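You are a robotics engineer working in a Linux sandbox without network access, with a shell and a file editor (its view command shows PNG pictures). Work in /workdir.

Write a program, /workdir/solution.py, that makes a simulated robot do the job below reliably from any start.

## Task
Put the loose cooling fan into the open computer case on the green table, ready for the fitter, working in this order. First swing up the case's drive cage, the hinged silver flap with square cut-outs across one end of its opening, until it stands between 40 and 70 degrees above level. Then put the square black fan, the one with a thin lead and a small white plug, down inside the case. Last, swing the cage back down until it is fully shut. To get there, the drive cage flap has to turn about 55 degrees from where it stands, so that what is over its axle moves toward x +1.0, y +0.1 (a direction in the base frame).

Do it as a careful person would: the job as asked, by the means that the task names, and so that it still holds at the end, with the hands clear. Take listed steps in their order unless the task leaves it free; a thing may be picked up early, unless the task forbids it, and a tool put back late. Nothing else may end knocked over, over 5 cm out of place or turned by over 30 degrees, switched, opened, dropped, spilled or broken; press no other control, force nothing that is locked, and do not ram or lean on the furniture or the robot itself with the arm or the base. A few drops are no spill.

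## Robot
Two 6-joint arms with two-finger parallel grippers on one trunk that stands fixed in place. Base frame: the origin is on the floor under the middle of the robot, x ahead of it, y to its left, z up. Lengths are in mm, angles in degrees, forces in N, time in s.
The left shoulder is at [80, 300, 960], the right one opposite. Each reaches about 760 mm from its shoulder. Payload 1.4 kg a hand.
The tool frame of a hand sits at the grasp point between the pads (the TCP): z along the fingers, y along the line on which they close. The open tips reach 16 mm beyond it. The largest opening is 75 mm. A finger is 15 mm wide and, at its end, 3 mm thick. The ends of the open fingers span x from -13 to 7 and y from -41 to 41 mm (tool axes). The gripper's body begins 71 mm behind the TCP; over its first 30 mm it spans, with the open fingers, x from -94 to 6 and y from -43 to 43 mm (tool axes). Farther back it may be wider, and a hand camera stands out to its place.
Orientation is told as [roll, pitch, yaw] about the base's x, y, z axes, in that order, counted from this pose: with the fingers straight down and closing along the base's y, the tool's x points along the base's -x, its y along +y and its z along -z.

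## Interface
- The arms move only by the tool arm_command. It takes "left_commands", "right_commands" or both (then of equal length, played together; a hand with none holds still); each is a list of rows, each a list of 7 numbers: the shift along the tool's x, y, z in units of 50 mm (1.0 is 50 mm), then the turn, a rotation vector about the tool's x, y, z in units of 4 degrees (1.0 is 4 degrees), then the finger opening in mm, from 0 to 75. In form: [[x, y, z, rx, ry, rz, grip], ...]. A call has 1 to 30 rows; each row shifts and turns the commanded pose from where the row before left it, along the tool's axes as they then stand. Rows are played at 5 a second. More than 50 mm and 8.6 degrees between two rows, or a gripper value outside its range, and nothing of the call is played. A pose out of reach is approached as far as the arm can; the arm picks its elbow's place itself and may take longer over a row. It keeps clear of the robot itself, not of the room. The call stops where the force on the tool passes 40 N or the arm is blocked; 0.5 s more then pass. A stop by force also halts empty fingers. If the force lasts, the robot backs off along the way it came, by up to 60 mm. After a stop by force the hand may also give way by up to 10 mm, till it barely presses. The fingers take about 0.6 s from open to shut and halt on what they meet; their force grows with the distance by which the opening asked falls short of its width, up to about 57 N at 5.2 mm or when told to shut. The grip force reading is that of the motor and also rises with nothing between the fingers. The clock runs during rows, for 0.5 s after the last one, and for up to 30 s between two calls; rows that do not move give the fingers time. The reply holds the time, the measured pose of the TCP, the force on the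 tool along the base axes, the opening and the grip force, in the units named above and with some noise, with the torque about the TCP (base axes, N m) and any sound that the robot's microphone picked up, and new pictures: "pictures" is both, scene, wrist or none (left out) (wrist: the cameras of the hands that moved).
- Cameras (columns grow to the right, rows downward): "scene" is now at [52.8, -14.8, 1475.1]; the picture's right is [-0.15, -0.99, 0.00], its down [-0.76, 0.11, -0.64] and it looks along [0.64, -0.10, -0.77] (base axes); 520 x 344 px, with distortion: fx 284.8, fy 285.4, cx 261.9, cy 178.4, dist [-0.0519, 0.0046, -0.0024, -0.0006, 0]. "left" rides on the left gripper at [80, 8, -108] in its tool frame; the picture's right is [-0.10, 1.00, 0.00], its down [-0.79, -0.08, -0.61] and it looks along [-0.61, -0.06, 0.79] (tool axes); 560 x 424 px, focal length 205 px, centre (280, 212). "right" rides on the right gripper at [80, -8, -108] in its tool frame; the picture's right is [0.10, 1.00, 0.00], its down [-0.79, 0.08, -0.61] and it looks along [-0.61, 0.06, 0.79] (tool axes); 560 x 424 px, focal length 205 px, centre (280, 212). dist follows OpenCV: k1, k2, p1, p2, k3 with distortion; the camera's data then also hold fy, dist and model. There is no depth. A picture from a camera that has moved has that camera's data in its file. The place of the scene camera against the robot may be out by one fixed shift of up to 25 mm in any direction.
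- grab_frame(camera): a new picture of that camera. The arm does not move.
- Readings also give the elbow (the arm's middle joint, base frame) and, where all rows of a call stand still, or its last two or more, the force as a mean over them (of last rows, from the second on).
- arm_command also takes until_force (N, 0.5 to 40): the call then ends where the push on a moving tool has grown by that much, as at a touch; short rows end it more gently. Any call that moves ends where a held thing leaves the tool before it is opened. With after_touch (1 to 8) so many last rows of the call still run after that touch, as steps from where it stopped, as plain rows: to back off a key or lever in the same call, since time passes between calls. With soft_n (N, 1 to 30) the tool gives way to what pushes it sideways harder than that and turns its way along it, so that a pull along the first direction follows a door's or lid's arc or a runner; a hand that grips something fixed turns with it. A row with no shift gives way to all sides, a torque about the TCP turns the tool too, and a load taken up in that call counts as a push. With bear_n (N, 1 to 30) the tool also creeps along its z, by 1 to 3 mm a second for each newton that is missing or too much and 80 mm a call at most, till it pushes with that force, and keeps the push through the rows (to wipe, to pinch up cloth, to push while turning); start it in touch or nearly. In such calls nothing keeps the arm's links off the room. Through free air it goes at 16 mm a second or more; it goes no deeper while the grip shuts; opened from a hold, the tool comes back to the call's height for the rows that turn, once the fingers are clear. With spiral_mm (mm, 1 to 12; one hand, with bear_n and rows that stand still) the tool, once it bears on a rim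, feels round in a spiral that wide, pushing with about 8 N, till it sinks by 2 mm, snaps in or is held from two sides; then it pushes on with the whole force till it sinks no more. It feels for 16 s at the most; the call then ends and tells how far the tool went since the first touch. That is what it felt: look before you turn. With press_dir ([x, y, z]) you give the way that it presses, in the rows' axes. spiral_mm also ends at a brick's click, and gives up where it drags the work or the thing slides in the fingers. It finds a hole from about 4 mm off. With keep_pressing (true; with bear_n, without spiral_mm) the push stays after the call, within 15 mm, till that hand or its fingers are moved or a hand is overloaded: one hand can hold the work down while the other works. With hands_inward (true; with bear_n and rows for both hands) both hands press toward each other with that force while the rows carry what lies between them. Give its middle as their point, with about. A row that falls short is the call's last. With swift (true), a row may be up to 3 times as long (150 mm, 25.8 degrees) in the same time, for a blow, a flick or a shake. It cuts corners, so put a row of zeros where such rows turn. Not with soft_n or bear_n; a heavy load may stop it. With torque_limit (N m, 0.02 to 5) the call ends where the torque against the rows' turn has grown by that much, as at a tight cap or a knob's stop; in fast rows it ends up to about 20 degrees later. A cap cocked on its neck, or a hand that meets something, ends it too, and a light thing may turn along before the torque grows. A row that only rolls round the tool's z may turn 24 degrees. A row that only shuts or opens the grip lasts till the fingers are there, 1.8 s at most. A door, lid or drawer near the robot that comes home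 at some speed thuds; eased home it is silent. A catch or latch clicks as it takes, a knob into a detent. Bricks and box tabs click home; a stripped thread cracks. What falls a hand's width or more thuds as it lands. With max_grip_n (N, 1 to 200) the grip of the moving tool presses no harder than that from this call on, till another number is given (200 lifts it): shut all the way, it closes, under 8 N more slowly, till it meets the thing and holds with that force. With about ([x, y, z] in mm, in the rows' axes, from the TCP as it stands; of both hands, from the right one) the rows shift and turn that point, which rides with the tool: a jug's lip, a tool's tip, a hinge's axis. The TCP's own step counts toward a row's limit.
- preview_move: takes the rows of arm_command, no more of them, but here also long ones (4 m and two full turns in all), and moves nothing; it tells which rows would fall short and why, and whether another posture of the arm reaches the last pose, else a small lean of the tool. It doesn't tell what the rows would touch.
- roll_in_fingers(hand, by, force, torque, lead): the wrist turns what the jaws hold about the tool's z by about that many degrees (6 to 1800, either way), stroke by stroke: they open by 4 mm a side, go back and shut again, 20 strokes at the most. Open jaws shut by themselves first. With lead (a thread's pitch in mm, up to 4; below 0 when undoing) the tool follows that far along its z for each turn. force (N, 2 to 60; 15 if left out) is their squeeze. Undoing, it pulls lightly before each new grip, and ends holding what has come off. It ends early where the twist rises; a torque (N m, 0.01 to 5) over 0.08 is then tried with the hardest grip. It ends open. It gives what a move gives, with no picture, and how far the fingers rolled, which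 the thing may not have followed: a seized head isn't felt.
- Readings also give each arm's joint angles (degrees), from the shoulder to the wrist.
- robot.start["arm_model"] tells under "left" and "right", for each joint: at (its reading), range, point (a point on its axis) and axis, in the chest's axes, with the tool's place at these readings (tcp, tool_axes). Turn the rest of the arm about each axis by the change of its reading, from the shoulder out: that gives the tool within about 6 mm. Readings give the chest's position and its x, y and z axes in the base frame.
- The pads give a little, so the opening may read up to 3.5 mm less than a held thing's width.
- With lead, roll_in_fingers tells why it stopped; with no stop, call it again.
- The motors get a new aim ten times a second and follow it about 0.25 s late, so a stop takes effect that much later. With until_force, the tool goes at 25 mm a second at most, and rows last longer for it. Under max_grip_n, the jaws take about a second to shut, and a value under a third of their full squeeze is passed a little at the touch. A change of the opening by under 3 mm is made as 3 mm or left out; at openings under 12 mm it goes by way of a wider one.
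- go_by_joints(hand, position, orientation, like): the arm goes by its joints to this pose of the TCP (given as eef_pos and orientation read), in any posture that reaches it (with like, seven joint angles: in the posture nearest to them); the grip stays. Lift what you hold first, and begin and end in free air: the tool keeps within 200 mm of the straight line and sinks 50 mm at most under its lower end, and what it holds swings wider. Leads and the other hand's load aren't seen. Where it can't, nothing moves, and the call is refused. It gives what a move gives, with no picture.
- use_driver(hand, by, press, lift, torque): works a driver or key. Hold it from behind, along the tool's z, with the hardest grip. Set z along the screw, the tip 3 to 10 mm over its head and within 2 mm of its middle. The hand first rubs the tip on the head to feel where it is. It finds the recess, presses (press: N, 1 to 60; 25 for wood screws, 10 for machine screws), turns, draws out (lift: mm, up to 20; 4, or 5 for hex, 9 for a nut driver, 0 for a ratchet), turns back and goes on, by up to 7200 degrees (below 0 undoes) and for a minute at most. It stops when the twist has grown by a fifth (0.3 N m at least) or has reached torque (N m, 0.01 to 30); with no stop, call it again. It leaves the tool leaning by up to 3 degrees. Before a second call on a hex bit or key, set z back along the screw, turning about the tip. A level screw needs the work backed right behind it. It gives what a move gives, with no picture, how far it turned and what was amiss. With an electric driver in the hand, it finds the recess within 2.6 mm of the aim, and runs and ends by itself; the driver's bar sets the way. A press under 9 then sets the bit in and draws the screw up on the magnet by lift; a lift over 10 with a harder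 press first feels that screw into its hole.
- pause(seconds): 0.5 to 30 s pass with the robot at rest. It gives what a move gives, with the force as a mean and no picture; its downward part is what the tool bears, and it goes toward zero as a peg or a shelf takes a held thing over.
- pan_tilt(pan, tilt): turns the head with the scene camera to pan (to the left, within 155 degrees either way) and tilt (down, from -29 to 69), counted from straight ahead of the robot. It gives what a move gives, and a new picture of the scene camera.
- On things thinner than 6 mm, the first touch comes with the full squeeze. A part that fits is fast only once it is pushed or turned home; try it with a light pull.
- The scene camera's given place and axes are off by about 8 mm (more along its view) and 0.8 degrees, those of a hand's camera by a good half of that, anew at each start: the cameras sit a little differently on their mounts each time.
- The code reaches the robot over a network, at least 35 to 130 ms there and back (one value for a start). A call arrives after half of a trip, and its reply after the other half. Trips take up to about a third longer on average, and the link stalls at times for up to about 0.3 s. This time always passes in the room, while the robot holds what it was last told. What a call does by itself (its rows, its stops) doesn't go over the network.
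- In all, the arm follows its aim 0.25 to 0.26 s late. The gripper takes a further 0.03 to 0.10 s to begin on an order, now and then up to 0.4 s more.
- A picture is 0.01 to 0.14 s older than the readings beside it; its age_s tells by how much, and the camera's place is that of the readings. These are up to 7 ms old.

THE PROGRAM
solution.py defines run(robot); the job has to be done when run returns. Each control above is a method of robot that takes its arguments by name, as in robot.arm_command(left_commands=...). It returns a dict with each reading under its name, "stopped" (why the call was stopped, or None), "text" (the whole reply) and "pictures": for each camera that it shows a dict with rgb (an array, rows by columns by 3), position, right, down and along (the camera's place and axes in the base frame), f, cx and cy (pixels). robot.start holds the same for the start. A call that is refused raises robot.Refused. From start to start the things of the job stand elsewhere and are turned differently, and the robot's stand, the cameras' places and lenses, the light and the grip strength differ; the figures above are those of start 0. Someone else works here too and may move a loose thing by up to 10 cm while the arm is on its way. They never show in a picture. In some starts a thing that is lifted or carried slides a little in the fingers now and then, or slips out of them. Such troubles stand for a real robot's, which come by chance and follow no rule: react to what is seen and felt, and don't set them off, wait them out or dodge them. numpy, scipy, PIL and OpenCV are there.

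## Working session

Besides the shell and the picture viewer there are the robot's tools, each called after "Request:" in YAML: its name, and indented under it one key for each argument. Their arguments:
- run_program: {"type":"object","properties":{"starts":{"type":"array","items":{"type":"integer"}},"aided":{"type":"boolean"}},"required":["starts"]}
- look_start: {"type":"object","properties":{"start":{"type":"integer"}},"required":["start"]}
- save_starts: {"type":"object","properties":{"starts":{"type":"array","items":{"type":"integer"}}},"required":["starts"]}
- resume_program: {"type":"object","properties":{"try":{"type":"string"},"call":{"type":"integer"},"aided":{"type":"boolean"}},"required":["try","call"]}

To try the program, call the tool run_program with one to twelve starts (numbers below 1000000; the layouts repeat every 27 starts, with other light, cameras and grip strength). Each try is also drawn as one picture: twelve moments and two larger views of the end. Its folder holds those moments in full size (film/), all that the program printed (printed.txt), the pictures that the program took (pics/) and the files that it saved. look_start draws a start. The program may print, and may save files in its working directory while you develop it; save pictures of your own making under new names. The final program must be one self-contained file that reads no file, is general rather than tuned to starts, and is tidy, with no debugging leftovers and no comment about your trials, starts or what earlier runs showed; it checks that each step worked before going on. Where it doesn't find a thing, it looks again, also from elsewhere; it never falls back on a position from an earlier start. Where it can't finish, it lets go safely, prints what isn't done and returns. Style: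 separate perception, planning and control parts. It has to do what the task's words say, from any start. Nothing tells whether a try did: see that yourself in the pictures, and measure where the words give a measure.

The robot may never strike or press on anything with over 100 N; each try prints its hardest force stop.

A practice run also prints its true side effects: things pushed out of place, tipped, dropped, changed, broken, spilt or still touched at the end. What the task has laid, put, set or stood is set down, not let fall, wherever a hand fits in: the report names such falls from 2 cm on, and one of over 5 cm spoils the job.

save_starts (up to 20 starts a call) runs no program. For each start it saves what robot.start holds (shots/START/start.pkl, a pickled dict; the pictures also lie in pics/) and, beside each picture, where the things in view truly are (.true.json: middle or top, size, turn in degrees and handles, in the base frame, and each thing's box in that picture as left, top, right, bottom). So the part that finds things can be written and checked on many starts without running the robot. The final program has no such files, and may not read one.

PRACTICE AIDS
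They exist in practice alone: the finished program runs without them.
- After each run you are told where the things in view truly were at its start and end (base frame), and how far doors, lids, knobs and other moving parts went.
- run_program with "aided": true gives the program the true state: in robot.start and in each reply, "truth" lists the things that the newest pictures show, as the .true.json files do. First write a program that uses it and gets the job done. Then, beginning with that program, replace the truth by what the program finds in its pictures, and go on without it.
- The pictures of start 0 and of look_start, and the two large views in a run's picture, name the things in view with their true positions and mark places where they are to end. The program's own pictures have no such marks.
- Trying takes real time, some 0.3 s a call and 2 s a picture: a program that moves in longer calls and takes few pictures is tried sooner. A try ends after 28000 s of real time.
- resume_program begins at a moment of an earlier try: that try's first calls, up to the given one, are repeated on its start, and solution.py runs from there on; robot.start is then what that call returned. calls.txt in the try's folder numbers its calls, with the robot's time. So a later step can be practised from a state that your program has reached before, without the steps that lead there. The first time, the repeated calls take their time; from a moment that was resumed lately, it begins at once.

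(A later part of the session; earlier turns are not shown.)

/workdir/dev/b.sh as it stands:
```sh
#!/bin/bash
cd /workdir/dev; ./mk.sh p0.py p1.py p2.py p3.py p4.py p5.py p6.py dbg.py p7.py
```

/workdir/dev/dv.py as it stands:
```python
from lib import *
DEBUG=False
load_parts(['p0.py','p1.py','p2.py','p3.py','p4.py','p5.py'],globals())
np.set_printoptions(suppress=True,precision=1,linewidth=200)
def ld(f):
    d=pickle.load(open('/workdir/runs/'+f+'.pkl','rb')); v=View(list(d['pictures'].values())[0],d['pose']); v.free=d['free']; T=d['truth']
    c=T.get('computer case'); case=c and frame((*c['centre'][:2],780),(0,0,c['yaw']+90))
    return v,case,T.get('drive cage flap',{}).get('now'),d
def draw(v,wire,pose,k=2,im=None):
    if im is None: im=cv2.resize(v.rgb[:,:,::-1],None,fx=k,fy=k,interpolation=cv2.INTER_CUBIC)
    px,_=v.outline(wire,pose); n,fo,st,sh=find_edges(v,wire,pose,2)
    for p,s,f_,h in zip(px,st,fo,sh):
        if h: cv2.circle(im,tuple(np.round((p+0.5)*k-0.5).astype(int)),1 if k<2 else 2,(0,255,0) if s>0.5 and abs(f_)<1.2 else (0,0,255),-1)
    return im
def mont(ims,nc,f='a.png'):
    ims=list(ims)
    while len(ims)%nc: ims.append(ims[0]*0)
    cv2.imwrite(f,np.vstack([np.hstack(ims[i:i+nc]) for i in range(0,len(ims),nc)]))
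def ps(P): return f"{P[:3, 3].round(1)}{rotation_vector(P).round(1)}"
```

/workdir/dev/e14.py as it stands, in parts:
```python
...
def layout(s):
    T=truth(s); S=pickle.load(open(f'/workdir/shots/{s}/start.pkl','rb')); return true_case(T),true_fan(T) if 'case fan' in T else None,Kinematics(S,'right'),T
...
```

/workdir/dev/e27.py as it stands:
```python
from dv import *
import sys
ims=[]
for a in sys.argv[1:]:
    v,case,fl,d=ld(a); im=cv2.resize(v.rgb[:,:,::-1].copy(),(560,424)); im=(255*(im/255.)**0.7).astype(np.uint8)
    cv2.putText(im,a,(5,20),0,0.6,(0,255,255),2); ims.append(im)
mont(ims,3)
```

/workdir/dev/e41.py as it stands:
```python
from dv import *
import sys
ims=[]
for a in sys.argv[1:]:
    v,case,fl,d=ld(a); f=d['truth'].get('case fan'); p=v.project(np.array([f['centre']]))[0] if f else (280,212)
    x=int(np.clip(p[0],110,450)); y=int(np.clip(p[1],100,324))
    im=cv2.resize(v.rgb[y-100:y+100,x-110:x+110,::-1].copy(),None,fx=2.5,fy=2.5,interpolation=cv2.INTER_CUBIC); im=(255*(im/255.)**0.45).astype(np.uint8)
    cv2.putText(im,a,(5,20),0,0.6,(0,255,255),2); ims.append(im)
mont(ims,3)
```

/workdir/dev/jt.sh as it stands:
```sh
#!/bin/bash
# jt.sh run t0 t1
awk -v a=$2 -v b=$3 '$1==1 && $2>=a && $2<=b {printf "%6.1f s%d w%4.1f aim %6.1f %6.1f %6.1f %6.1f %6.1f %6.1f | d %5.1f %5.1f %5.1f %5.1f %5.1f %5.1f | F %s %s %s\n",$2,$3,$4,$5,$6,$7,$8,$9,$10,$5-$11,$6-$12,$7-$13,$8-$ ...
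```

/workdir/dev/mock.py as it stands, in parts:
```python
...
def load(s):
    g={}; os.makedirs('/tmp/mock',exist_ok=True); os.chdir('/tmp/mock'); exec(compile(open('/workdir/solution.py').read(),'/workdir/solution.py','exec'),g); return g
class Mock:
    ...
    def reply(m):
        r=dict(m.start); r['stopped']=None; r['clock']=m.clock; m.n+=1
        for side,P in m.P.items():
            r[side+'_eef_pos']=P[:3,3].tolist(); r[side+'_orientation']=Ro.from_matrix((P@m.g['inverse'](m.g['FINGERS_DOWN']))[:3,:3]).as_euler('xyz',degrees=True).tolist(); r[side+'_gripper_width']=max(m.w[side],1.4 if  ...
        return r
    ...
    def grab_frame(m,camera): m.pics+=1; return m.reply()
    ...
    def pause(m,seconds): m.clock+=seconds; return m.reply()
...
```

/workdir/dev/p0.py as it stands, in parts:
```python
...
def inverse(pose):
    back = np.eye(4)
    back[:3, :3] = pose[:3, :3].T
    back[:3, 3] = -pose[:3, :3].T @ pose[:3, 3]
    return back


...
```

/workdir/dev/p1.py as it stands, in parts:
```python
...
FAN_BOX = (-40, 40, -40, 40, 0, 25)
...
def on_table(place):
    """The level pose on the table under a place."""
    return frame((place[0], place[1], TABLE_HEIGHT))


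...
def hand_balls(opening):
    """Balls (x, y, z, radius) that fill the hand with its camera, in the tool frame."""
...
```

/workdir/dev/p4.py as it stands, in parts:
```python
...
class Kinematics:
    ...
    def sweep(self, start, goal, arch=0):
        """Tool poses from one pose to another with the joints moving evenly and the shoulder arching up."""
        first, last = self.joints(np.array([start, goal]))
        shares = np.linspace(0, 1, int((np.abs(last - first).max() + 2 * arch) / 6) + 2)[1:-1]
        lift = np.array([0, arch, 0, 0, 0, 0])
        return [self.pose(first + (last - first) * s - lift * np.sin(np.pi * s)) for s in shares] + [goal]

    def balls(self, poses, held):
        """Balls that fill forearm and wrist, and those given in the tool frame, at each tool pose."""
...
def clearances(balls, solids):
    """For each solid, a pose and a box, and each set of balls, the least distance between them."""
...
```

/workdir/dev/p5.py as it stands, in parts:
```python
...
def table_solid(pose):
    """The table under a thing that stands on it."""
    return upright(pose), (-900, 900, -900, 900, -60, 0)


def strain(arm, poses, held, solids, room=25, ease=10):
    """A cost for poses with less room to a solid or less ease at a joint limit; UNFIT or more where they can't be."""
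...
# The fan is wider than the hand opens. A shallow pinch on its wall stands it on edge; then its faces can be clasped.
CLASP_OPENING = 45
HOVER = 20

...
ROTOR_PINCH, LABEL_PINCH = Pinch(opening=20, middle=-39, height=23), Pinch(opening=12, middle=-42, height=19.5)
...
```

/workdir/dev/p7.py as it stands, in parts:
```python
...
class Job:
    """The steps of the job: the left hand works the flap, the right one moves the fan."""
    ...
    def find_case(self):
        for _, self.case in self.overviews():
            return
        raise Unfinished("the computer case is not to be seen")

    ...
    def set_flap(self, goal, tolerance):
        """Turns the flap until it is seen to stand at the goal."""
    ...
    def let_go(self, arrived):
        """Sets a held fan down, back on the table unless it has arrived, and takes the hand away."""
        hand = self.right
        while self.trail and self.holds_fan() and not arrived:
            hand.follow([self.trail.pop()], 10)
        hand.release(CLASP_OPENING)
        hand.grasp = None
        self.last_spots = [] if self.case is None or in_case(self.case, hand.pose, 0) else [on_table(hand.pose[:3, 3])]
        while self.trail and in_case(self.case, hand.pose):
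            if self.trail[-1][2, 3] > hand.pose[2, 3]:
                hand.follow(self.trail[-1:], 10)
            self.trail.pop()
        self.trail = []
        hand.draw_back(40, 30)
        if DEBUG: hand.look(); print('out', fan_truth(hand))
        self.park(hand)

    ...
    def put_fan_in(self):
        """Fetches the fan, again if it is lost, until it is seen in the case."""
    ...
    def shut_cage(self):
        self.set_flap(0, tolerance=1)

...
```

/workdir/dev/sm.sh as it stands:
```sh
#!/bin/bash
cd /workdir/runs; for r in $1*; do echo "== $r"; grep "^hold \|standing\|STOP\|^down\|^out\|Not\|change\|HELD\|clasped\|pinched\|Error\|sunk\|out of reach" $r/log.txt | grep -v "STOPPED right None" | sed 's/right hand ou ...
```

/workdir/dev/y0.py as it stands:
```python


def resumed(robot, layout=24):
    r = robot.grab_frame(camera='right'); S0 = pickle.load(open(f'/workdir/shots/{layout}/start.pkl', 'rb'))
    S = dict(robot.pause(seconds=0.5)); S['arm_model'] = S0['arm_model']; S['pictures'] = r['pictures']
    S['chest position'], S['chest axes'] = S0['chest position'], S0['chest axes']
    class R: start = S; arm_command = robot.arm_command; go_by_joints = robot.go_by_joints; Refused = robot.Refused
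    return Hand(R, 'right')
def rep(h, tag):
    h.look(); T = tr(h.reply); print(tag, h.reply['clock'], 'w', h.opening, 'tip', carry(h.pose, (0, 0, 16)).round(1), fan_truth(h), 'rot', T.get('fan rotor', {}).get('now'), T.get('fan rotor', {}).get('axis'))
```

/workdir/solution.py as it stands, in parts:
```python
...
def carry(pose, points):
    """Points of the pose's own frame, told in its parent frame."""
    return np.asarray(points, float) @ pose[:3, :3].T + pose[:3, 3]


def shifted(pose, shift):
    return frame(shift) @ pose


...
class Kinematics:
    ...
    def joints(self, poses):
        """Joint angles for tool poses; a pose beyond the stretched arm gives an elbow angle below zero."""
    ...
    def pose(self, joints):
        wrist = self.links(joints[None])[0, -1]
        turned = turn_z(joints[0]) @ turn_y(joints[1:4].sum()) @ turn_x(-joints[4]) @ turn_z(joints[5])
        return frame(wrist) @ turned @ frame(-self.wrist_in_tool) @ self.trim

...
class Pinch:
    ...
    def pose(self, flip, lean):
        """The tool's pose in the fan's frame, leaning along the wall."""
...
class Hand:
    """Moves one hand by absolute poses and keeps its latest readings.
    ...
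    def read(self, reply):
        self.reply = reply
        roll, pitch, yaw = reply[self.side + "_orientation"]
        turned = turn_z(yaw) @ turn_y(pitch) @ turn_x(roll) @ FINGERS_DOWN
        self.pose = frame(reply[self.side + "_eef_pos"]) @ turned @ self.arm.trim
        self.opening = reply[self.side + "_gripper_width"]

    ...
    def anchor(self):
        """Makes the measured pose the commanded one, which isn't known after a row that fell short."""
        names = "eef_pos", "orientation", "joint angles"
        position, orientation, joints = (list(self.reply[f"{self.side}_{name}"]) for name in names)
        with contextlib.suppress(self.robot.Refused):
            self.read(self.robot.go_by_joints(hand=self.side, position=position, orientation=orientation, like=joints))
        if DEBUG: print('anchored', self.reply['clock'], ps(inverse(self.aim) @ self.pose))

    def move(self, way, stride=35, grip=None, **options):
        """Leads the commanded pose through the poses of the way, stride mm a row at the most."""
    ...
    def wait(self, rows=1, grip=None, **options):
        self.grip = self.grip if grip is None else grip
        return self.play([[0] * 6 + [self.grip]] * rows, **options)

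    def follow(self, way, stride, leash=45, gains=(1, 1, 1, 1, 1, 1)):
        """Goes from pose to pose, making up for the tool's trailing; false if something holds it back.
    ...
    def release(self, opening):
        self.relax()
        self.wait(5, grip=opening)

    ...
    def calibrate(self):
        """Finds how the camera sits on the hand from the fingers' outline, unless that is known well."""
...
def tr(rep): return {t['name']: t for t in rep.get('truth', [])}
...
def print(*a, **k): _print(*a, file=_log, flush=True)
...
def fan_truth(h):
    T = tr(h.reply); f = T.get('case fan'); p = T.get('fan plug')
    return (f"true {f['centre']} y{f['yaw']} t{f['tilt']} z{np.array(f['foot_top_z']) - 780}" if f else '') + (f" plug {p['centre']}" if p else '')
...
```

```bash
cd /workdir/runs; cut -c1-120 041_start19/log.txt; cd ../dev; python3 e27.py 041_start19/v01 041_start19/v02 041_start19/v03 041_start19/v04 041_start19/v05 041_start19/v06
```

```text
anchored 220.6 [ 0.3  0.3 -0.8][ 0.  -0.  -0.1]
start 221.3 w 23.5 tip [603.3  47.3 857.6] true [585.0, 52.0, 845.0] y11.0 t86 z[ 22. 108.] plug [532.0, 34.0, 795.0] ro
open 223.8 w 45.5 tip [602.8  46.6 857.3] true [588.0, 58.0, 843.0] y9.0 t92 z[ 22. 103.] plug [532.0, 34.0, 796.0] rot 
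221.4 225.5 w 45.5 tip [593.2  43.1 862.2] true [588.0, 58.0, 843.0] y10.0 t91 z[ 23. 103.] plug [532.0, 34.0, 796.0] ro
222.3 227.2 w 45.5 tip [587.5  40.9 854.6] true [588.0, 57.0, 843.0] y10.0 t90 z[ 23. 103.] plug [532.0, 34.0, 796.0] ro
223.5 229.1 w 45.5 tip [590.3  41.9 884.1] true [589.0, 67.0, 839.0] y1.0 t105 z[ 17. 101.] plug [531.0, 34.0, 796.0] ro
224.5 230.8 w 45.5 tip [593.9  45.1 900. ] true [589.0, 67.0, 839.0] y1.0 t105 z[ 17. 101.] plug [531.0, 35.0, 796.0] ro
225.3 232.3 w 45.5 tip [594.3  44.  905.6] true [589.0, 67.0, 839.0] y1.0 t105 z[ 17. 101.] plug [531.0, 35.0, 796.0] ro
226.0 233.8 w 45.5 tip [591.6  42.6 916.2] true [589.0, 67.0, 839.0] y1.0 t105 z[ 17. 101.] plug [531.0, 35.0, 796.0] ro
226.8 235.4 w 45.5 tip [593.2  43.4 928.1] true [589.0, 67.0, 839.0] y1.0 t105 z[ 17. 101.] plug [531.0, 35.0, 796.0] ro
227.7 237.2 w 45.5 tip [588.3  40.9 925.3] true [589.0, 67.0, 839.0] y1.0 t105 z[ 17. 101.] plug [531.0, 35.0, 796.0] ro
228.8 239.1 w 45.5 tip [595.9  43.7 960.4] true [589.0, 67.0, 839.0] y1.0 t105 z[ 17. 101.] plug [531.0, 35.0, 796.0] ro
230.7 241.6 w 45.5 tip [ 568.1   35.4 1002.6] true [589.0, 67.0, 839.0] y1.0 t105 z[ 17. 101.] plug [531.0, 35.0, 796.0]
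```

View /workdir/dev/a.png

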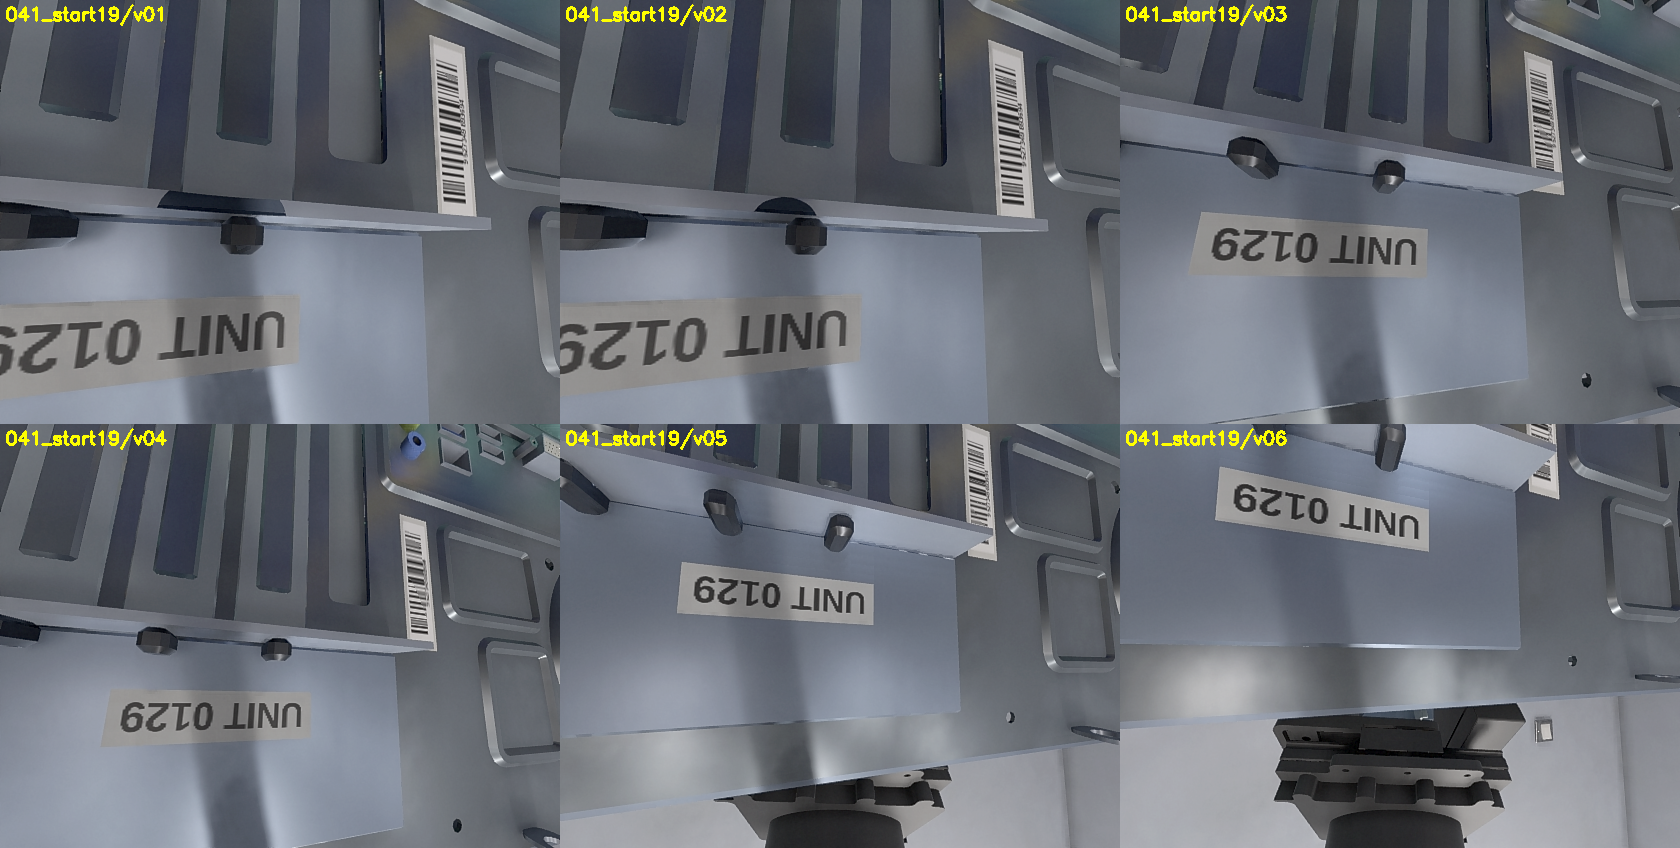

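```bash
cd /workdir/dev; cat > y3.py <<'E'
def run(robot):
    S = dict(robot.start); S0 = pickle.load(open(f'/workdir/shots/19/start.pkl', 'rb'))
    for k in ('arm_model', 'pictures', 'chest position', 'chest axes'): S[k] = S0[k]
    class R: start = S; arm_command = robot.arm_command; go_by_joints = robot.go_by_joints; Refused = robot.Refused
    h = Hand(R, 'right'); h.grip = 45
    J = np.loadtxt('/workdir/runs/040_start19/joints.txt'); J = J[(J[:, 0] == 1) & (J[:, 1] > 220.3) & (J[:, 1] < 231)]
    h.aim = h.arm.pose(J[0, 4:10])
    for row in J[1:]:
        h.move([h.arm.pose(row[4:10])], 10, pictures='both'); T = tr(h.reply)
        print(row[1], h.reply['clock'], carry(h.pose, (0, 0, 16)).round(), (h.arm.joints(h.pose[None])[0] - row[10:16]).round(1), fan_truth(h), T.get('fan lead', {}).get('top_z'))
E
./b.sh; cat y0.py y3.py >> ../solution.py
```

```text
(no output)
```

Request:
resume_program:
  try: "040_start19"
  call: 142
  aided: true

```text
start 19: the program ran to its end; ended at 231 s after 10 calls; force stops 0; side effects: case fan was let fall 4 cm into its place; picture: runs/042_start19/film.png
truly, at the start (base frame, mm): drive cage flap middle [766.0, 123.0, 932.0], turned to -0.0 degrees (shut 0.0, open 95.0); case fan middle [600.0, -161.0, 792.0], turned 49.0 degrees; computer case middle [676.0, 145.0, 860.0], turned -91.0 degrees; power supply fan rotor middle [512.0, 269.0, 883.0], turned to 0.0 degrees (shut 0.0, open 360.0); fan plug middle [570.0, -254.0, 783.0], turned -180.0 degrees; fan lead middle [594.0, -227.0, 799.0]; fan rotor middle [600.0, -161.0, 794.0], turned to -0.0 degrees (shut 0.0, open 360.0); kitchen scale tare button middle [544.0, 415.0, 799.0], slid to -0.0 (shut 0.0, open 2.0); card slot cover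 middle [501.0, 37.0, 841.0], turned -91.0 degrees; processor fan rotor middle [605.0, 125.0, 844.0], turned to -0.0 degrees (shut 0.0, open 360.0); kitchen scale middle [630.0, 470.0, 789.0], turned -90.0 degrees; dust brush middle [777.0, -360.0, 786.0], turned -180.0 degrees; pass stamp middle [780.0, -180.0, 815.0], turned -100.0 degrees; low-profile memory module middle [678.0, 125.0, 805.0], turned -91.0 degrees; top grey drawer cabinet drawer middle [628.0, -380.0, 537.0], slid to 0.0 (shut 0.0, open 315.0); graphics card middle [792.0, -492.0, 787.0], turned -180.0 degrees
truly, at the end (base frame, mm): drive cage flap middle [785.0, 123.0, 982.0], turned to 52.0 degrees (shut 0.0, open 95.0); case fan middle [585.0, 59.0, 841.0], turned 15.0 degrees; computer case middle [676.0, 145.0, 860.0], turned -91.0 degrees; fan lead middle [532.0, 70.0, 848.0]; card slot cover middle [501.0, 37.0, 841.0], turned -91.0 degrees; processor fan rotor middle [605.0, 125.0, 844.0], turned to 0.0 degrees (shut 0.0, open 360.0); low-profile memory module middle [678.0, 125.0, 805.0], turned -91.0 degrees; power supply fan rotor middle [512.0, 269.0, 883.0], turned to 0.0 degrees (shut 0.0, open 360.0); kitchen scale tare button middle [544.0, 415.0, 799.0], slid to -0.0 (shut 0.0, open 2.0); pass stamp middle [780.0, -180.0, 815.0], turned -100.0 degrees; kitchen scale middle [630.0, 470.0, 789.0], turned -90.0 degrees
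truly, parts that move: drive cage flap turns from 0 (shut) to 95 (open) degrees: -0 at the start, -0 to 52.2 on the way, 52 at the end; power supply fan rotor turns from 0 (shut) to 360 (open) degrees: 0 at the start, 0 to 0 on the way, 0 at the end; fan rotor turns from 0 (shut) to 360 (open) degrees: -0 at the start, -0 to -0 on the way, -0 at the end; kitchen scale tare button slides from 0 (shut) to 2 (open) mm: -0 at the start, -0 to -0 on the way, -0 at the end; processor fan rotor turns from 0 (shut) to 360 (open) degrees: -0 at the start, -0 to -0 on the way, 0 at the end; top grey drawer cabinet drawer slides from 0 (shut) to 315 (open) mm: 0 at the start, 0 to 0 on the way, 0 at the end; top blue drawer cabinet drawer slides from 0 (shut) to 315 (open) mm: 0 at the start, 0 to 0 on the way, 0 at the end; second blue drawer cabinet drawer slides from 0 (shut) to 315 (open) mm: 0 at the start, 0 to 0 on the way, 0 at the end
```

```bash
cd /workdir/runs; cut -c1-170 042_start19/log.txt
```

```text
221.4 221.4 [594.  45. 862.] [ 0.1  0.3 -1.7  0.9  0.2  0. ] true [589.0, 59.0, 843.0] y10.0 t92 z[ 22. 103.] None
222.3 222.4 [586.  41. 851.] [ 0.  -0.1  1.3 -0.2  0.2  0. ]  None
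223.5 223.5 [589.  39. 874.] [-0.1  0.2 -0.3  0.1  0.2 -0.1] true [585.0, 60.0, 860.0] y12.0 t83 z[ 37. 123.] None
224.5 224.5 [591.  44. 891.] [ 0.  -0.1 -0.1  0.3  0.1 -0.1] true [586.0, 61.0, 878.0] y12.0 t84 z[ 52. 143.] None
225.3 225.2 [591.  42. 894.] [ 0.1  0.7 -0.5  1.3 -0.2  0. ] true [586.0, 61.0, 880.0] y12.0 t83 z[ 55. 146.] None
226.0 226.0 [592.  43. 909.] [-0.   0.2  1.  -0.9 -0.1 -0. ] true [585.0, 59.0, 841.0] y16.0 t101 z[ 18. 105.] None
226.8 226.8 [594.  44. 923.] [ 0.1  0.5 -0.2  0.1 -0.1 -0.2] true [585.0, 59.0, 841.0] y15.0 t101 z[ 18. 105.] None
227.7 227.7 [590.  41. 923.] [-0.   0.1 -1.   0.6 -0.1 -0.1] true [585.0, 59.0, 841.0] y15.0 t101 z[ 18. 105.] None
228.8 228.9 [597.  43. 953.] [-0.1  0.3  0.2  0.   0.2  0.2] true [585.0, 59.0, 841.0] y15.0 t101 z[ 18. 105.] None
230.7 230.7 [ 570.   36. 1003.] [-0.1  0.2 -0.5  0.2  0.2  0. ] true [585.0, 59.0, 841.0] y15.0 t101 z[ 18. 105.] 905.0
```

```bash
cd /workdir/runs/042_start19; ls pics | grep -v json | tr '\n' ' '; ls film; python3 - <<'E'
import cv2,glob,numpy as np
fs=sorted(glob.glob('film/*'))
im=cv2.imread(fs[0]); print(im.shape)
E
```

```text
173_right.png 173_scene.png 174_right.png 174_scene.png 175_right.png 175_scene.png 176_right.png 176_scene.png 177_right.png 177_scene.png 178_right.png 178_scene.png 179_right.png 179_scene.png 180_right.png 180_scene.png 181_right.png 181_scene.png 182_right.png 182_scene.png 00_218s.png
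01_221s.png
02_222s.png
03_224s.png
04_224s.png
05_225s.png
06_226s.png
07_227s.png
08_228s.png
09_229s.png
10_231s.png
11_231s.png
(400, 640, 3)
```

View /workdir/runs/042_start19/film.png

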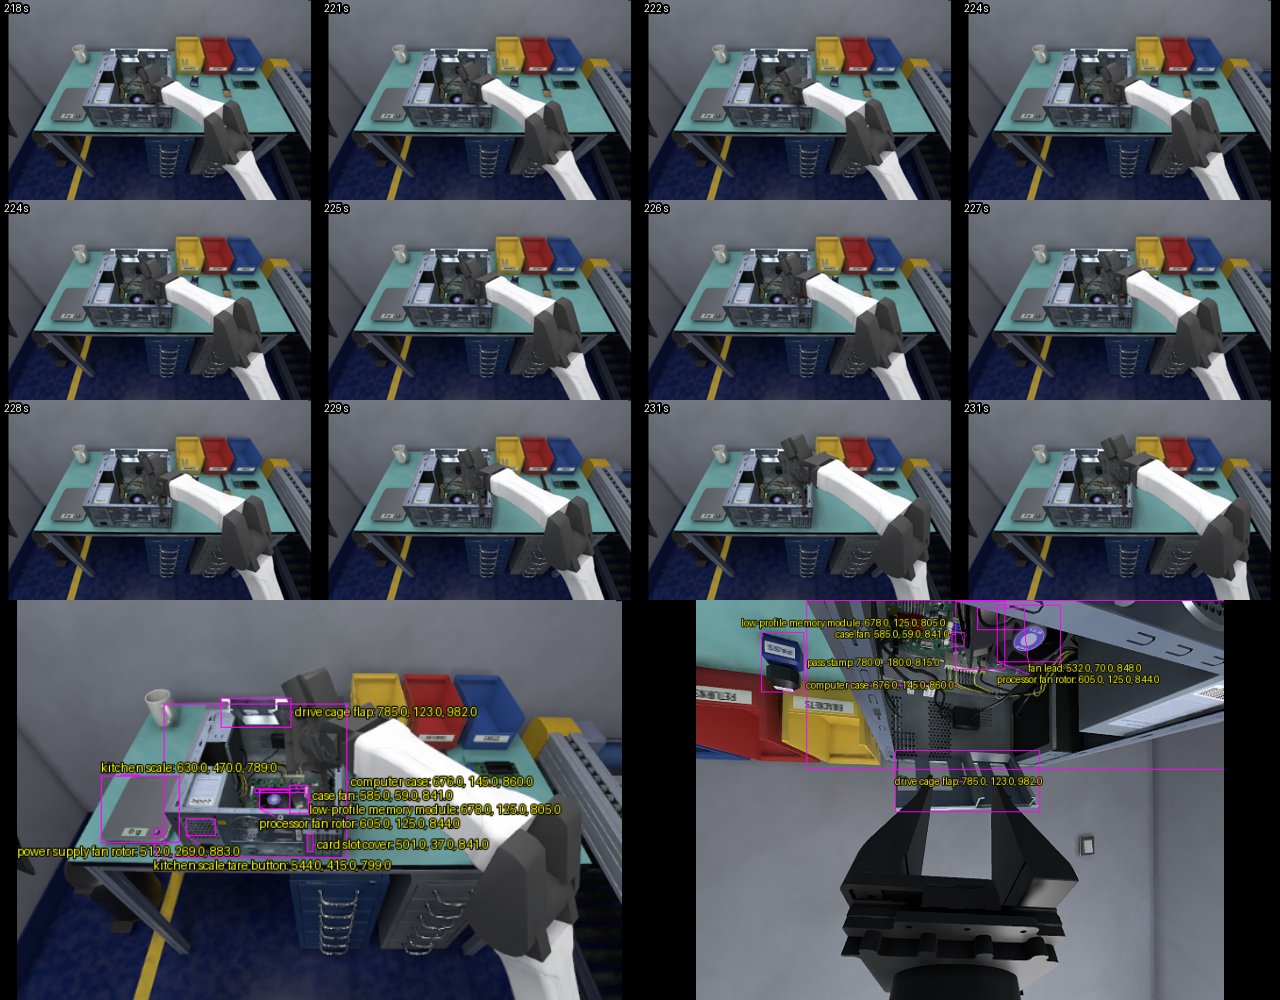

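```bash
cd /workdir/dev; python3 - <<'E'
s=open('y3.py').read()
s=s.replace("    for row in J[1:]:\n","""    h.wait(4, grip=62, pictures='both'); print(h.opening, fan_truth(h)); p = h.pose
    for z in (10, 20, 30, 40):
        h.follow([shifted(p, (0, 0, z))], 10); h.wait(pictures='both'); print(z, carry(h.pose, (0, 0, 16)).round(), h.opening, fan_truth(h))
    h.grip = 45
    for row in J[7:]:
""")
open('y3.py','w').write(s)
E
./b.sh; cat y0.py y3.py >> ../solution.py
```

```text
(no output)
```

Request:
resume_program:
  try: "040_start19"
  call: 142
  aided: true

```text
start 19: the program ran to its end; ended at 234 s after 13 calls; force stops 0; side effects: none; picture: runs/043_start19/film.png
truly, at the start (base frame, mm): drive cage flap middle [766.0, 123.0, 932.0], turned to -0.0 degrees (shut 0.0, open 95.0); case fan middle [600.0, -161.0, 792.0], turned 49.0 degrees; computer case middle [676.0, 145.0, 860.0], turned -91.0 degrees; power supply fan rotor middle [512.0, 269.0, 883.0], turned to 0.0 degrees (shut 0.0, open 360.0); fan plug middle [570.0, -254.0, 783.0], turned -180.0 degrees; fan lead middle [594.0, -227.0, 799.0]; fan rotor middle [600.0, -161.0, 794.0], turned to -0.0 degrees (shut 0.0, open 360.0); kitchen scale tare button middle [544.0, 415.0, 799.0], slid to -0.0 (shut 0.0, open 2.0); card slot cover middle [501.0, 37.0, 841.0], turned -91.0 degrees; processor fan rotor middle [605.0, 125.0, 844.0], turned to -0.0 degrees (shut 0.0, open 360.0); kitchen scale middle [630.0, 470.0, 789.0], turned -90.0 degrees; dust brush middle [777.0, -360.0, 786.0], turned -180.0 degrees; pass stamp middle [780.0, -180.0, 815.0], turned -100.0 degrees; low-profile memory module middle [678.0, 125.0, 805.0], turned -91.0 degrees;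 top grey drawer cabinet drawer middle [628.0, -380.0, 537.0], slid to 0.0 (shut 0.0, open 315.0); graphics card middle [792.0, -492.0, 787.0], turned -180.0 degrees
truly, at the end (base frame, mm): drive cage flap middle [785.0, 123.0, 982.0], turned to 52.1 degrees (shut 0.0, open 95.0); case fan middle [589.0, 62.0, 841.0], turned 9.0 degrees; computer case middle [676.0, 145.0, 860.0], turned -91.0 degrees; fan lead middle [534.0, 73.0, 848.0]; card slot cover middle [501.0, 37.0, 841.0], turned -91.0 degrees; fan rotor middle [589.0, 64.0, 841.0], turned to 13.6 degrees (shut 0.0, open 360.0); processor fan rotor middle [605.0, 125.0, 844.0], turned to 0.0 degrees (shut 0.0, open 360.0); low-profile memory module middle [678.0, 125.0, 805.0], turned -91.0 degrees; power supply fan rotor middle [512.0, 269.0, 883.0], turned to 0.0 degrees (shut 0.0, open 360.0); kitchen scale tare button middle [544.0, 415.0, 799.0], slid to -0.0 (shut 0.0, open 2.0); pass stamp middle [780.0, -180.0, 815.0], turned -100.0 degrees; kitchen scale middle [630.0, 470.0, 789.0], turned -90.0 degrees
truly, parts that move: drive cage flap turns from 0 (shut) to 95 (open) degrees: -0 at the start, -0 to 52.2 on the way, 52.1 at the end; power supply fan rotor turns from 0 (shut) to 360 (open) degrees: 0 at the start, 0 to 0 on the way, 0 at the end; fan rotor turns from 0 (shut) to 360 (open) degrees: -0 at the start, -0 to 13.6 on the way, 13.6 at the end; kitchen scale tare button slides from 0 (shut) to 2 (open) mm: -0 at the start, -0 to -0 on the way, -0 at the end; processor fan rotor turns from 0 (shut) to 360 (open) degrees: -0 at the start, -0 to -0 on the way, 0 at the end; top grey drawer cabinet drawer slides from 0 (shut) to 315 (open) mm: 0 at the start, 0 to 0 on the way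, 0 at the end; top blue drawer cabinet drawer slides from 0 (shut) to 315 (open) mm: 0 at the start, 0 to 0 on the way, 0 at the end; second blue drawer cabinet drawer slides from 0 (shut) to 315 (open) mm: 0 at the start, 0 to 0 on the way, 0 at the end
```

```bash
cd /workdir/runs; cut -c1-140 043_start19/log.txt
```

```text
62.5 true [589.0, 62.0, 841.0] y9.0 t97 z[ 19. 103.]
10 [602.  46. 863.] 62.5 true [589.0, 62.0, 841.0] y9.0 t97 z[ 19. 103.]
20 [605.  49. 880.] 62.5 true [589.0, 62.0, 841.0] y9.0 t97 z[ 19. 103.]
30 [602.  46. 876.] 62.5 true [589.0, 62.0, 841.0] y9.0 t97 z[ 19. 103.]
40 [604.  47. 904.] 62.5 true [589.0, 62.0, 841.0] y9.0 t97 z[ 19. 103.]
226.8 230.0 [595.  44. 923.] [ 0.1 -0.1  1.4 -1.6 -0.3 -0.2] true [589.0, 62.0, 841.0] y9.0 t97 z[ 19. 103.] None
227.7 230.9 [594.  46. 930.] [ 0.2 -0.2 -0.6 -1.5 -0.2 -0.2] true [589.0, 62.0, 841.0] y9.0 t97 z[ 19. 103.] None
228.8 232.2 [595.  46. 956.] [ 0.2 -0.6  1.3 -0.9  0.1  0.3] true [589.0, 62.0, 841.0] y9.0 t97 z[ 19. 103.] None
230.7 233.9 [ 569.   34. 1001.] [-0.1 -0.   0.3 -0.2  0.1 -0.1] true [589.0, 62.0, 841.0] y9.0 t97 z[ 19. 103.] 904.0
```

```bash
cd /workdir/runs; grep -A4 "sunk 179.9" 040_start14/log.txt | cut -c1-190; grep -A2 "sunk 239.1" 040_start14/log.txt | cut -c1-190; ../dev/jt.sh 040_start14 175 192 | cut -c1-130; cd ../dev; python3 e41.py 040_start14/v11 040_start14/v13 040_start14/v14 040_start14/v17 040_start14/v19 040_start14/v20
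```

```text
   sunk 179.9 18 [ 1.7 -1.4  7.4] [ -2.6   0.2 -11.4] 1.4 true [529.0, -327.0, 823.0] y163.0 t90 z[ 0. 86.] plug [537.0, -350.0, 784.0]
  fan fit 14 0.32 240 [ 534.8 -279.   810.6][ -26.  -121.9  109.2] [ 17.3  17.2 -39. ][-6.3  2.7  0.5] true [548.0, -276.0, 792.0] y74.0 t0 z[ 0. 25.] plug [540.0, -348.0, 784.0]
out true [548.0, -276.0, 792.0] y74.0 t0 z[ 0. 25.] plug [540.0, -348.0, 784.0]
scene 16 0.81 [664.8  30.4 765.7][-0.2  0.2 -0.3]
   spot [ 548 -274] 1.0
   sunk 239.1 13 [ 0.5 -0.1  3.9] [-0.2 -2.2 -3.6] 1.4 true [563.0, -284.0, 825.0] y154.0 t89 z[ 0. 89.] plug [541.0, -348.0, 784.0]
  fan fit 20 0.82 240 [ 575.  -272.2  816.5][ -19.2 -115.5  112.7] [ 6.8 14.4 -5.5][-0.6  1.4 -4. ] true [567.0, -287.0, 820.0] y71.0 t90 z[ 0. 80.] plug [541.0, -348.0, 784.0]
hold (0, 20, 0) [ 8.  9. 12. 14. 14. 15.]
 176.8 s0 w 1.4 aim  -28.2   60.0   92.0  -64.3   73.8   92.8 | d  -0.3   0.2  -0.3  -0.4   0.5   0.2 | F -4.1 2.9 4.6
 178.0 s0 w 1.4 aim  -28.4   62.8   90.5  -66.2   74.2   93.1 | d  -0.2   0.5  -0.7  -0.2   0.2   0.2 | F -3.1 3.3 4.0
 178.9 s0 w 1.4 aim  -28.4   64.0   89.7  -66.5   74.0   93.0 | d  -0.2   0.6  -0.1  -0.3   0.0  -0.1 | F -2.1 1.8 3.6
 179.9 s0 w 1.4 aim  -28.4   65.1   89.8  -67.0   73.8   92.7 | d  -0.1   1.3   0.1   0.4   0.0  -0.8 | F -1.7 1.0 4.1
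 180.7 s0 w 1.4 aim  -28.2   63.8   89.7  -67.4   73.8   93.5 | d  -0.2  -0.0  -0.0   0.4  -0.1  -0.5 | F -1.1 0.4 -0.7
 182.5 s0 w20.2 aim  -28.2   63.8   89.7  -67.4   73.8   93.5 | d  -0.1  -0.0   0.0   0.4  -0.1  -0.5 | F -1.3 1.1 1.4
 183.4 s0 w20.2 aim  -29.8   63.5   89.4  -67.2   75.3   93.9 | d  -0.1  -0.2  -0.1   0.3   0.1  -0.2 | F -2.0 1.1 0.8
 184.4 s0 w20.2 aim  -31.8   62.8   88.7  -67.1   77.6   95.0 | d  -0.2  -0.7  -0.6  -0.2   0.4   0.2 | F 0.3 0.3 -1.3
 185.8 s0 w20.2 aim  -32.7   56.8   89.9  -64.3   78.7   96.0 | d  -0.3  -1.1   0.1   1.2   0.6  -0.2 | F 2.9 -1.2 -5.4
 191.0 s0 w74.9 aim  -13.9   29.4   71.8   58.0   -2.1    5.9 | d   0.2  -0.9  -0.4   0.3  -0.4  -0.2 | F -3.4 0.0 -2.3
 191.8 s0 w74.9 aim  -13.9   29.4   71.8   58.0   -2.1    5.9 | d   0.2  -0.9  -0.3   0.2  -0.4  -0.2 | F -0.1 0.7 -2.1
```

View /workdir/dev/a.png

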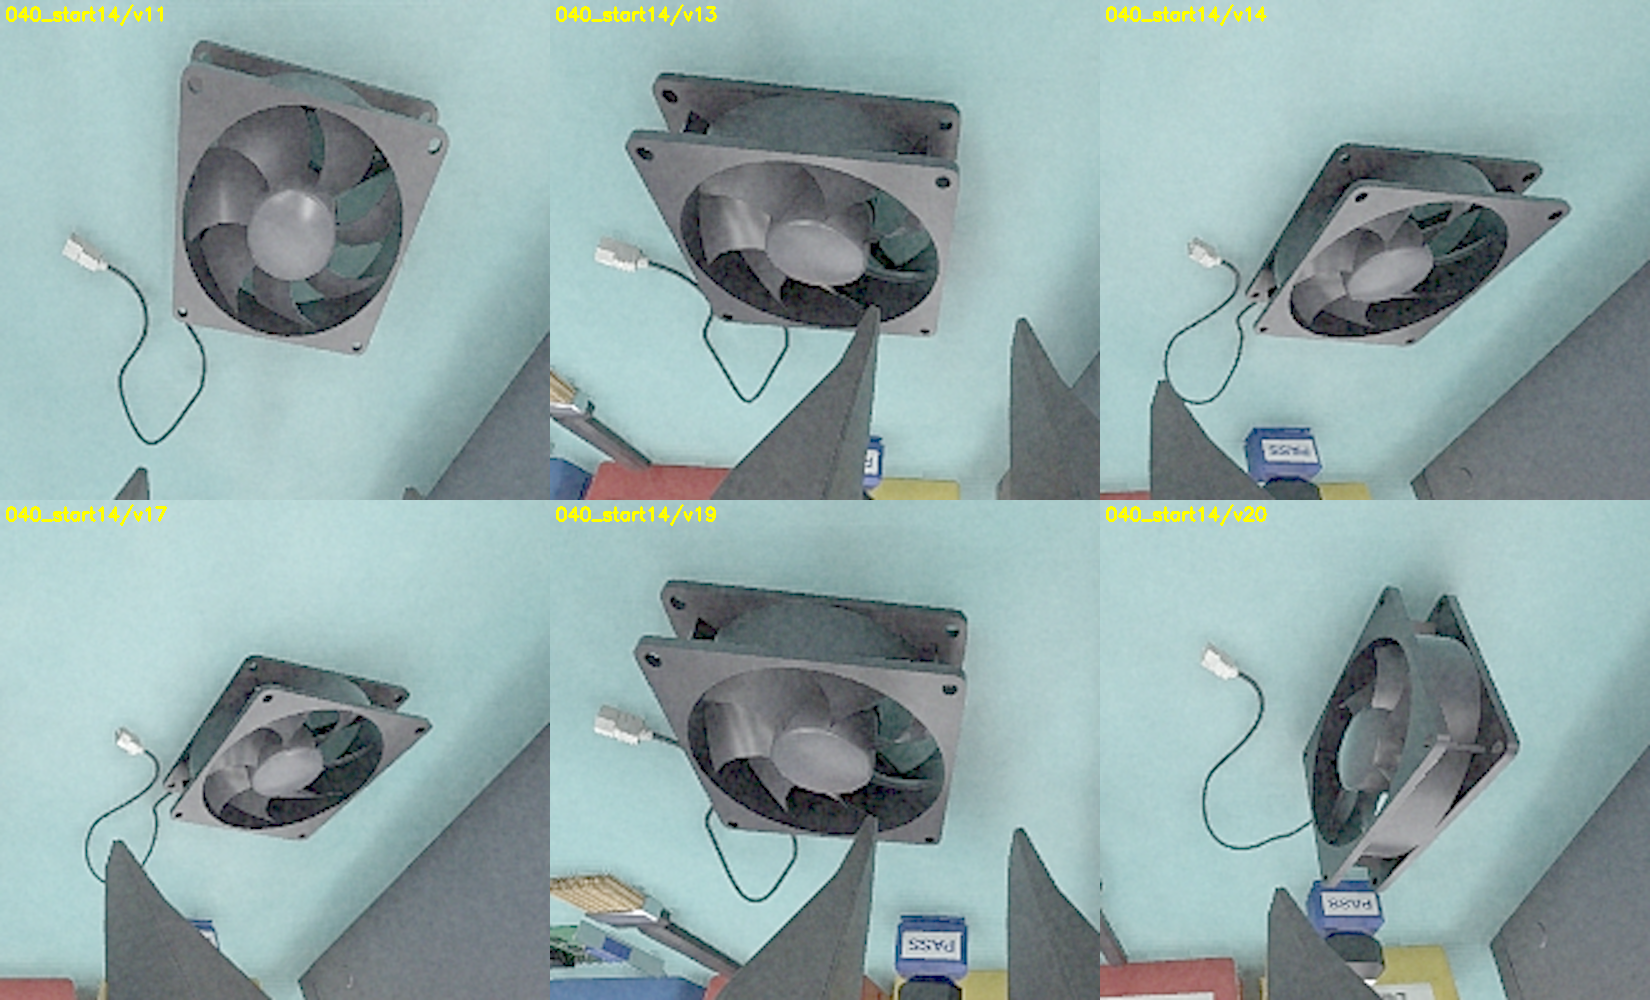

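```bash
cd /workdir/dev; cat > e44.py <<'E'
from e14 import *
import re,glob
for r in sys.argv[1:]:
    s=int(r.split('start')[1]); K=layout(s%27)[2]; J=np.loadtxt(f'/workdir/runs/{r}/joints.txt'); J=J[J[:,0]==1]
    L=open(f'/workdir/runs/{r}/log.txt').read().split('\n')
    for l in L:
        m=re.match(r'standing \d+ (\d+) (\d+) (\d+) roll (\d+)',l)
        if m: flip,lean,roll=int(m[2]),int(m[3]),int(m[4])
        m=re.match(r'   sunk ([\d.]+)',l)
        if m and roll==90:
            i=np.argmin(abs(J[:,1]-float(m[1]))); F=K.pose(J[i,10:16])@inverse(ROTOR_PINCH.pose(flip,lean))
            a,b=K.pose(J[i+5,4:10]),K.pose(J[i+6,4:10]); print(r,m[1],'lean',lean,J[i+5,4:10].round(),J[i+6,4:10].round())
            for arch in (0,6,12,20,30):
                w=np.array([a]+K.sweep(a,b,arch)); c=clearances(K.balls(w,hand_balls(75)),[(F,FAN_BOX)])[0]
                print('   ',arch,round(strain(K,w[1:],hand_balls(75),[(F,FAN_BOX),table_solid(on_table((0,0)))],50).mean()+arch/10,1),c[:14].round())
E
python3 e44.py 040_start14 040_start12 040_start19
```

```text
040_start14 179.9 lean 25 [-33.  57.  90. -64.  79.  96.] [-14.  29.  72.  58.  -2.   6.]
    0 1.7 [36. 33. 31. 31. 35. 41. 47. 51. 54. 50. 47. 45. 45. 47.]
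    6 0.9 [36. 36. 39. 44. 52. 61. 68. 74. 79. 82. 83. 82. 81. 80.]
    12 1.3 [ 36.  39.  47.  57.  70.  83.  94. 105. 113. 118. 120. 121. 121. 121.]
    20 2.1 [ 36.  42.  56.  72.  91. 109. 126. 141. 150. 156. 163. 168. 171. 174.]
    30 3.1 [ 36.  47.  66.  90. 114. 138. 160. 174. 187. 199. 210. 219. 227. 234.]
040_start14 239.1 lean 25 [-26.  55.  90. -56.  71.  90.] [-8. 37. 59. 63. -4. 12.]
    0 2.3 [36. 32. 29. 27. 29. 34. 40. 45. 47. 49. 47. 47. 49. 49.]
    6 1.0 [36. 35. 36. 39. 45. 52. 59. 65. 69. 71. 72. 72. 70. 68.]
    12 1.3 [ 36.  38.  44.  54.  65.  77.  89.  98. 106. 112. 116. 118. 117. 114.]
    20 2.0 [ 36.  42.  55.  71.  89. 107. 124. 140. 153. 163. 169. 175. 178. 181.]
    30 3.0 [ 36.  47.  67.  90. 116. 140. 163. 183. 196. 209. 221. 231. 239. 245.]
040_start12 121.0 lean 45 [-12.  73.  56. -44.  69.  96.] [ 2. 48. 46. 53.  4. -7.]
    0 1.2 [35. 36. 38. 40. 44. 49. 49. 43. 40. 39. 41. 45. 45. 37.]
    6 0.8 [35. 38. 44. 51. 59. 68. 76. 76. 75. 75. 75. 75. 75. 77.]
    12 1.3 [ 35.  41.  53.  67.  82.  98. 107. 111. 115. 118. 120. 120. 120. 118.]
    20 2.1 [ 35.  45.  66.  89. 114. 134. 145. 157. 167. 175. 181. 184. 186. 184.]
    30 3.0 [ 35.  50.  78. 109. 141. 163. 181. 199. 216. 232. 244. 255. 262. 267.]
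040_start19 113.7 lean 45 [ 27.  58.  87. -58. -46. -91.] [ 10.  30.  91.   9.  12. -11.]
    0 2.6 [37. 35. 34. 34. 35. 38. 43. 48. 42. 34. 27. 22. 21. 25.]
    6 1.0 [37. 40. 44. 50. 55. 60. 64. 67. 69. 70. 72. 75. 65. 51.]
    12 1.4 [ 37.  45.  57.  72.  86.  98. 108. 113. 113. 112. 110. 107. 104. 103.]
    20 2.1 [ 37.  51.  72.  96. 119. 139. 148. 157. 163. 166. 167. 165. 161. 154.]
    30 3.1 [ 37.  58.  89. 121. 150. 172. 189. 205. 219. 230. 237. 241. 241. 237.]
```

```bash
cd /workdir/dev; python3 - <<'E'
def sub(f,a,b,n=1):
    s=open(f).read(); assert s.count(a)>=1,(f,a); open(f,'w').write(s.replace(a,b))
sub('p7.py','''        hand.release(CLASP_OPENING)
        hand.grasp = None
''','''        hand.release(RELEASE_OPENING)
        hand.move([shifted(hand.aim, (0, 0, 35))], 8)
        hand.grasp, hand.grip = None, CLASP_OPENING
''')
sub('p5.py','CLASP_OPENING = 45\n','CLASP_OPENING, RELEASE_OPENING = 45, 62\n')
E
cat > y4.py <<'E'
def run(robot):
    pics = {s: robot.grab_frame(camera=s)['pictures'][s] for s in ('left', 'right')}
    S0 = pickle.load(open(f'/workdir/shots/{LAYOUT}/start.pkl', 'rb')); S = dict(robot.pause(seconds=0.5)); S['pictures'] = pics
    for k in ('arm_model', 'chest position', 'chest axes'): S[k] = S0[k]
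    class R: start = S; arm_command = robot.arm_command; go_by_joints = robot.go_by_joints; Refused = robot.Refused; pan_tilt = robot.pan_tilt
    job = Job(R); job.angle = 55; job.left.anchor(); job.right.anchor(); job.left.calibrate(); job.right.calibrate()
    job.find_case(); job.set_flap(55, 10); job.put_fan_in(); job.shut_cage()
E
./b.sh; (echo "LAYOUT = 24"; cat y4.py) >> ../solution.py
```

```text
(no output)
```

Request:
resume_program:
  try: "037_start24"
  call: 76
  aided: true

```text
start 24: the program crashed; ended at 782 s after 89 calls; force stops 0; side effects: case fan is still touched; case fan rotor is still touched; picture: runs/044_start24/film.png
truly, at the start (base frame, mm): drive cage flap middle [770.0, 144.0, 932.0], turned to -0.0 degrees (shut 0.0, open 95.0); case fan middle [630.0, -125.0, 792.0], turned 68.0 degrees; computer case middle [681.0, 169.0, 860.0], turned -93.0 degrees; power supply fan rotor middle [521.0, 299.0, 883.0], turned to 0.0 degrees (shut 0.0, open 360.0); fan plug middle [620.0, -254.0, 782.0], turned 180.0 degrees; card slot cover middle [503.0, 68.0, 841.0], turned -93.0 degrees; processor fan rotor middle [609.0, 152.0, 844.0], turned to -0.0 degrees (shut 0.0, open 360.0); fan rotor middle [630.0, -125.0, 794.0], turned to -0.0 degrees (shut 0.0, open 360.0); fan lead middle [677.0, -204.0, 782.0]; low-profile memory module middle [682.0, 149.0, 805.0], turned -93.0 degrees; kitchen scale middle [680.0, 470.0, 789.0], turned -90.0 degrees; dust brush middle [827.0, -360.0, 786.0], turned -180.0 degrees
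truly, at the end (base frame, mm): drive cage flap middle [792.0, 143.0, 984.0], turned to 55.5 degrees (shut 0.0, open 95.0); case fan middle [315.0, -506.0, 969.0], turned -21.0 degrees; computer case middle [681.0, 169.0, 860.0], turned -93.0 degrees; fan rotor middle [315.0, -505.0, 967.0], turned to -6.3 degrees (shut 0.0, open 360.0); fan lead middle [316.0, -456.0, 906.0]; fan plug middle [309.0, -457.0, 804.0], turned 177.0 degrees; power supply fan rotor middle [521.0, 299.0, 883.0], turned to 0.0 degrees (shut 0.0, open 360.0)
truly, parts that move: drive cage flap turns from 0 (shut) to 95 (open) degrees: -0 at the start, -0 to 55.5 on the way, 55.5 at the end; power supply fan rotor turns from 0 (shut) to 360 (open) degrees: 0 at the start, 0 to 0 on the way, 0 at the end; processor fan rotor turns from 0 (shut) to 360 (open) degrees: -0 at the start, -0 to -0 on the way, 0 at the end; fan rotor turns from 0 (shut) to 360 (open) degrees: -0 at the start, -6.6 to -0 on the way, -6.3 at the end; top blue drawer cabinet drawer slides from 0 (shut) to 315 (open) mm: 0 at the start, 0 to 0 on the way, 0 at the end; top grey drawer cabinet drawer slides from 0 (shut) to 315 (open) mm: 0 at the start, 0 to 0 on the way, 0 at the end; kitchen scale tare button slides from 0 (shut) to 2 (open) mm: -0 at the start, -0 to -0 on the way, -0 at the end; second blue drawer cabinet drawer slides from 0 (shut) to 315 (open) mm: 0 at the start, 0 to 0 on the way, 0 at the end
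Traceback (most recent call last):
  File "solution.py", line 1603, in run
    job.find_case(); job.set_flap(55, 10); job.put_fan_in(); job.shut_cage()
                                           ~~~~~~~~~~~~~~^^
  File "solution.py", line 1570, in put_fan_in
    raise Unfinished("the fan is to be seen neither on the table nor in the case")
<run_path>.Unfinished: the fan is to be seen neither on the table nor in the case
```

```bash
cd /workdir/dev; ./sm.sh 044 135
```

```text
== 044_start24
standing 24 90 180 35 roll 90 0 foot 270 0.0 [   0. -100.  -24.] [-21.  60.  84. -54.  62.  90.] [59.]
pinched 1.4 [ 0.1  0.1 -5.7] [ -4.2   0.  -10.2]
   sunk 199.3 28 [ 0.3 -0.4  5.1] [ 0.9 -2.9 -6. ] 1.4 true [606.0, -302.0, 820.0] y-17.0 t90 z[ 0. 80.]
out true [543.0, -439.0, 934.0] y-11.0 t172 z[134. 173.] plug [559.0, -368.0, 786.0]
change 0.44
```

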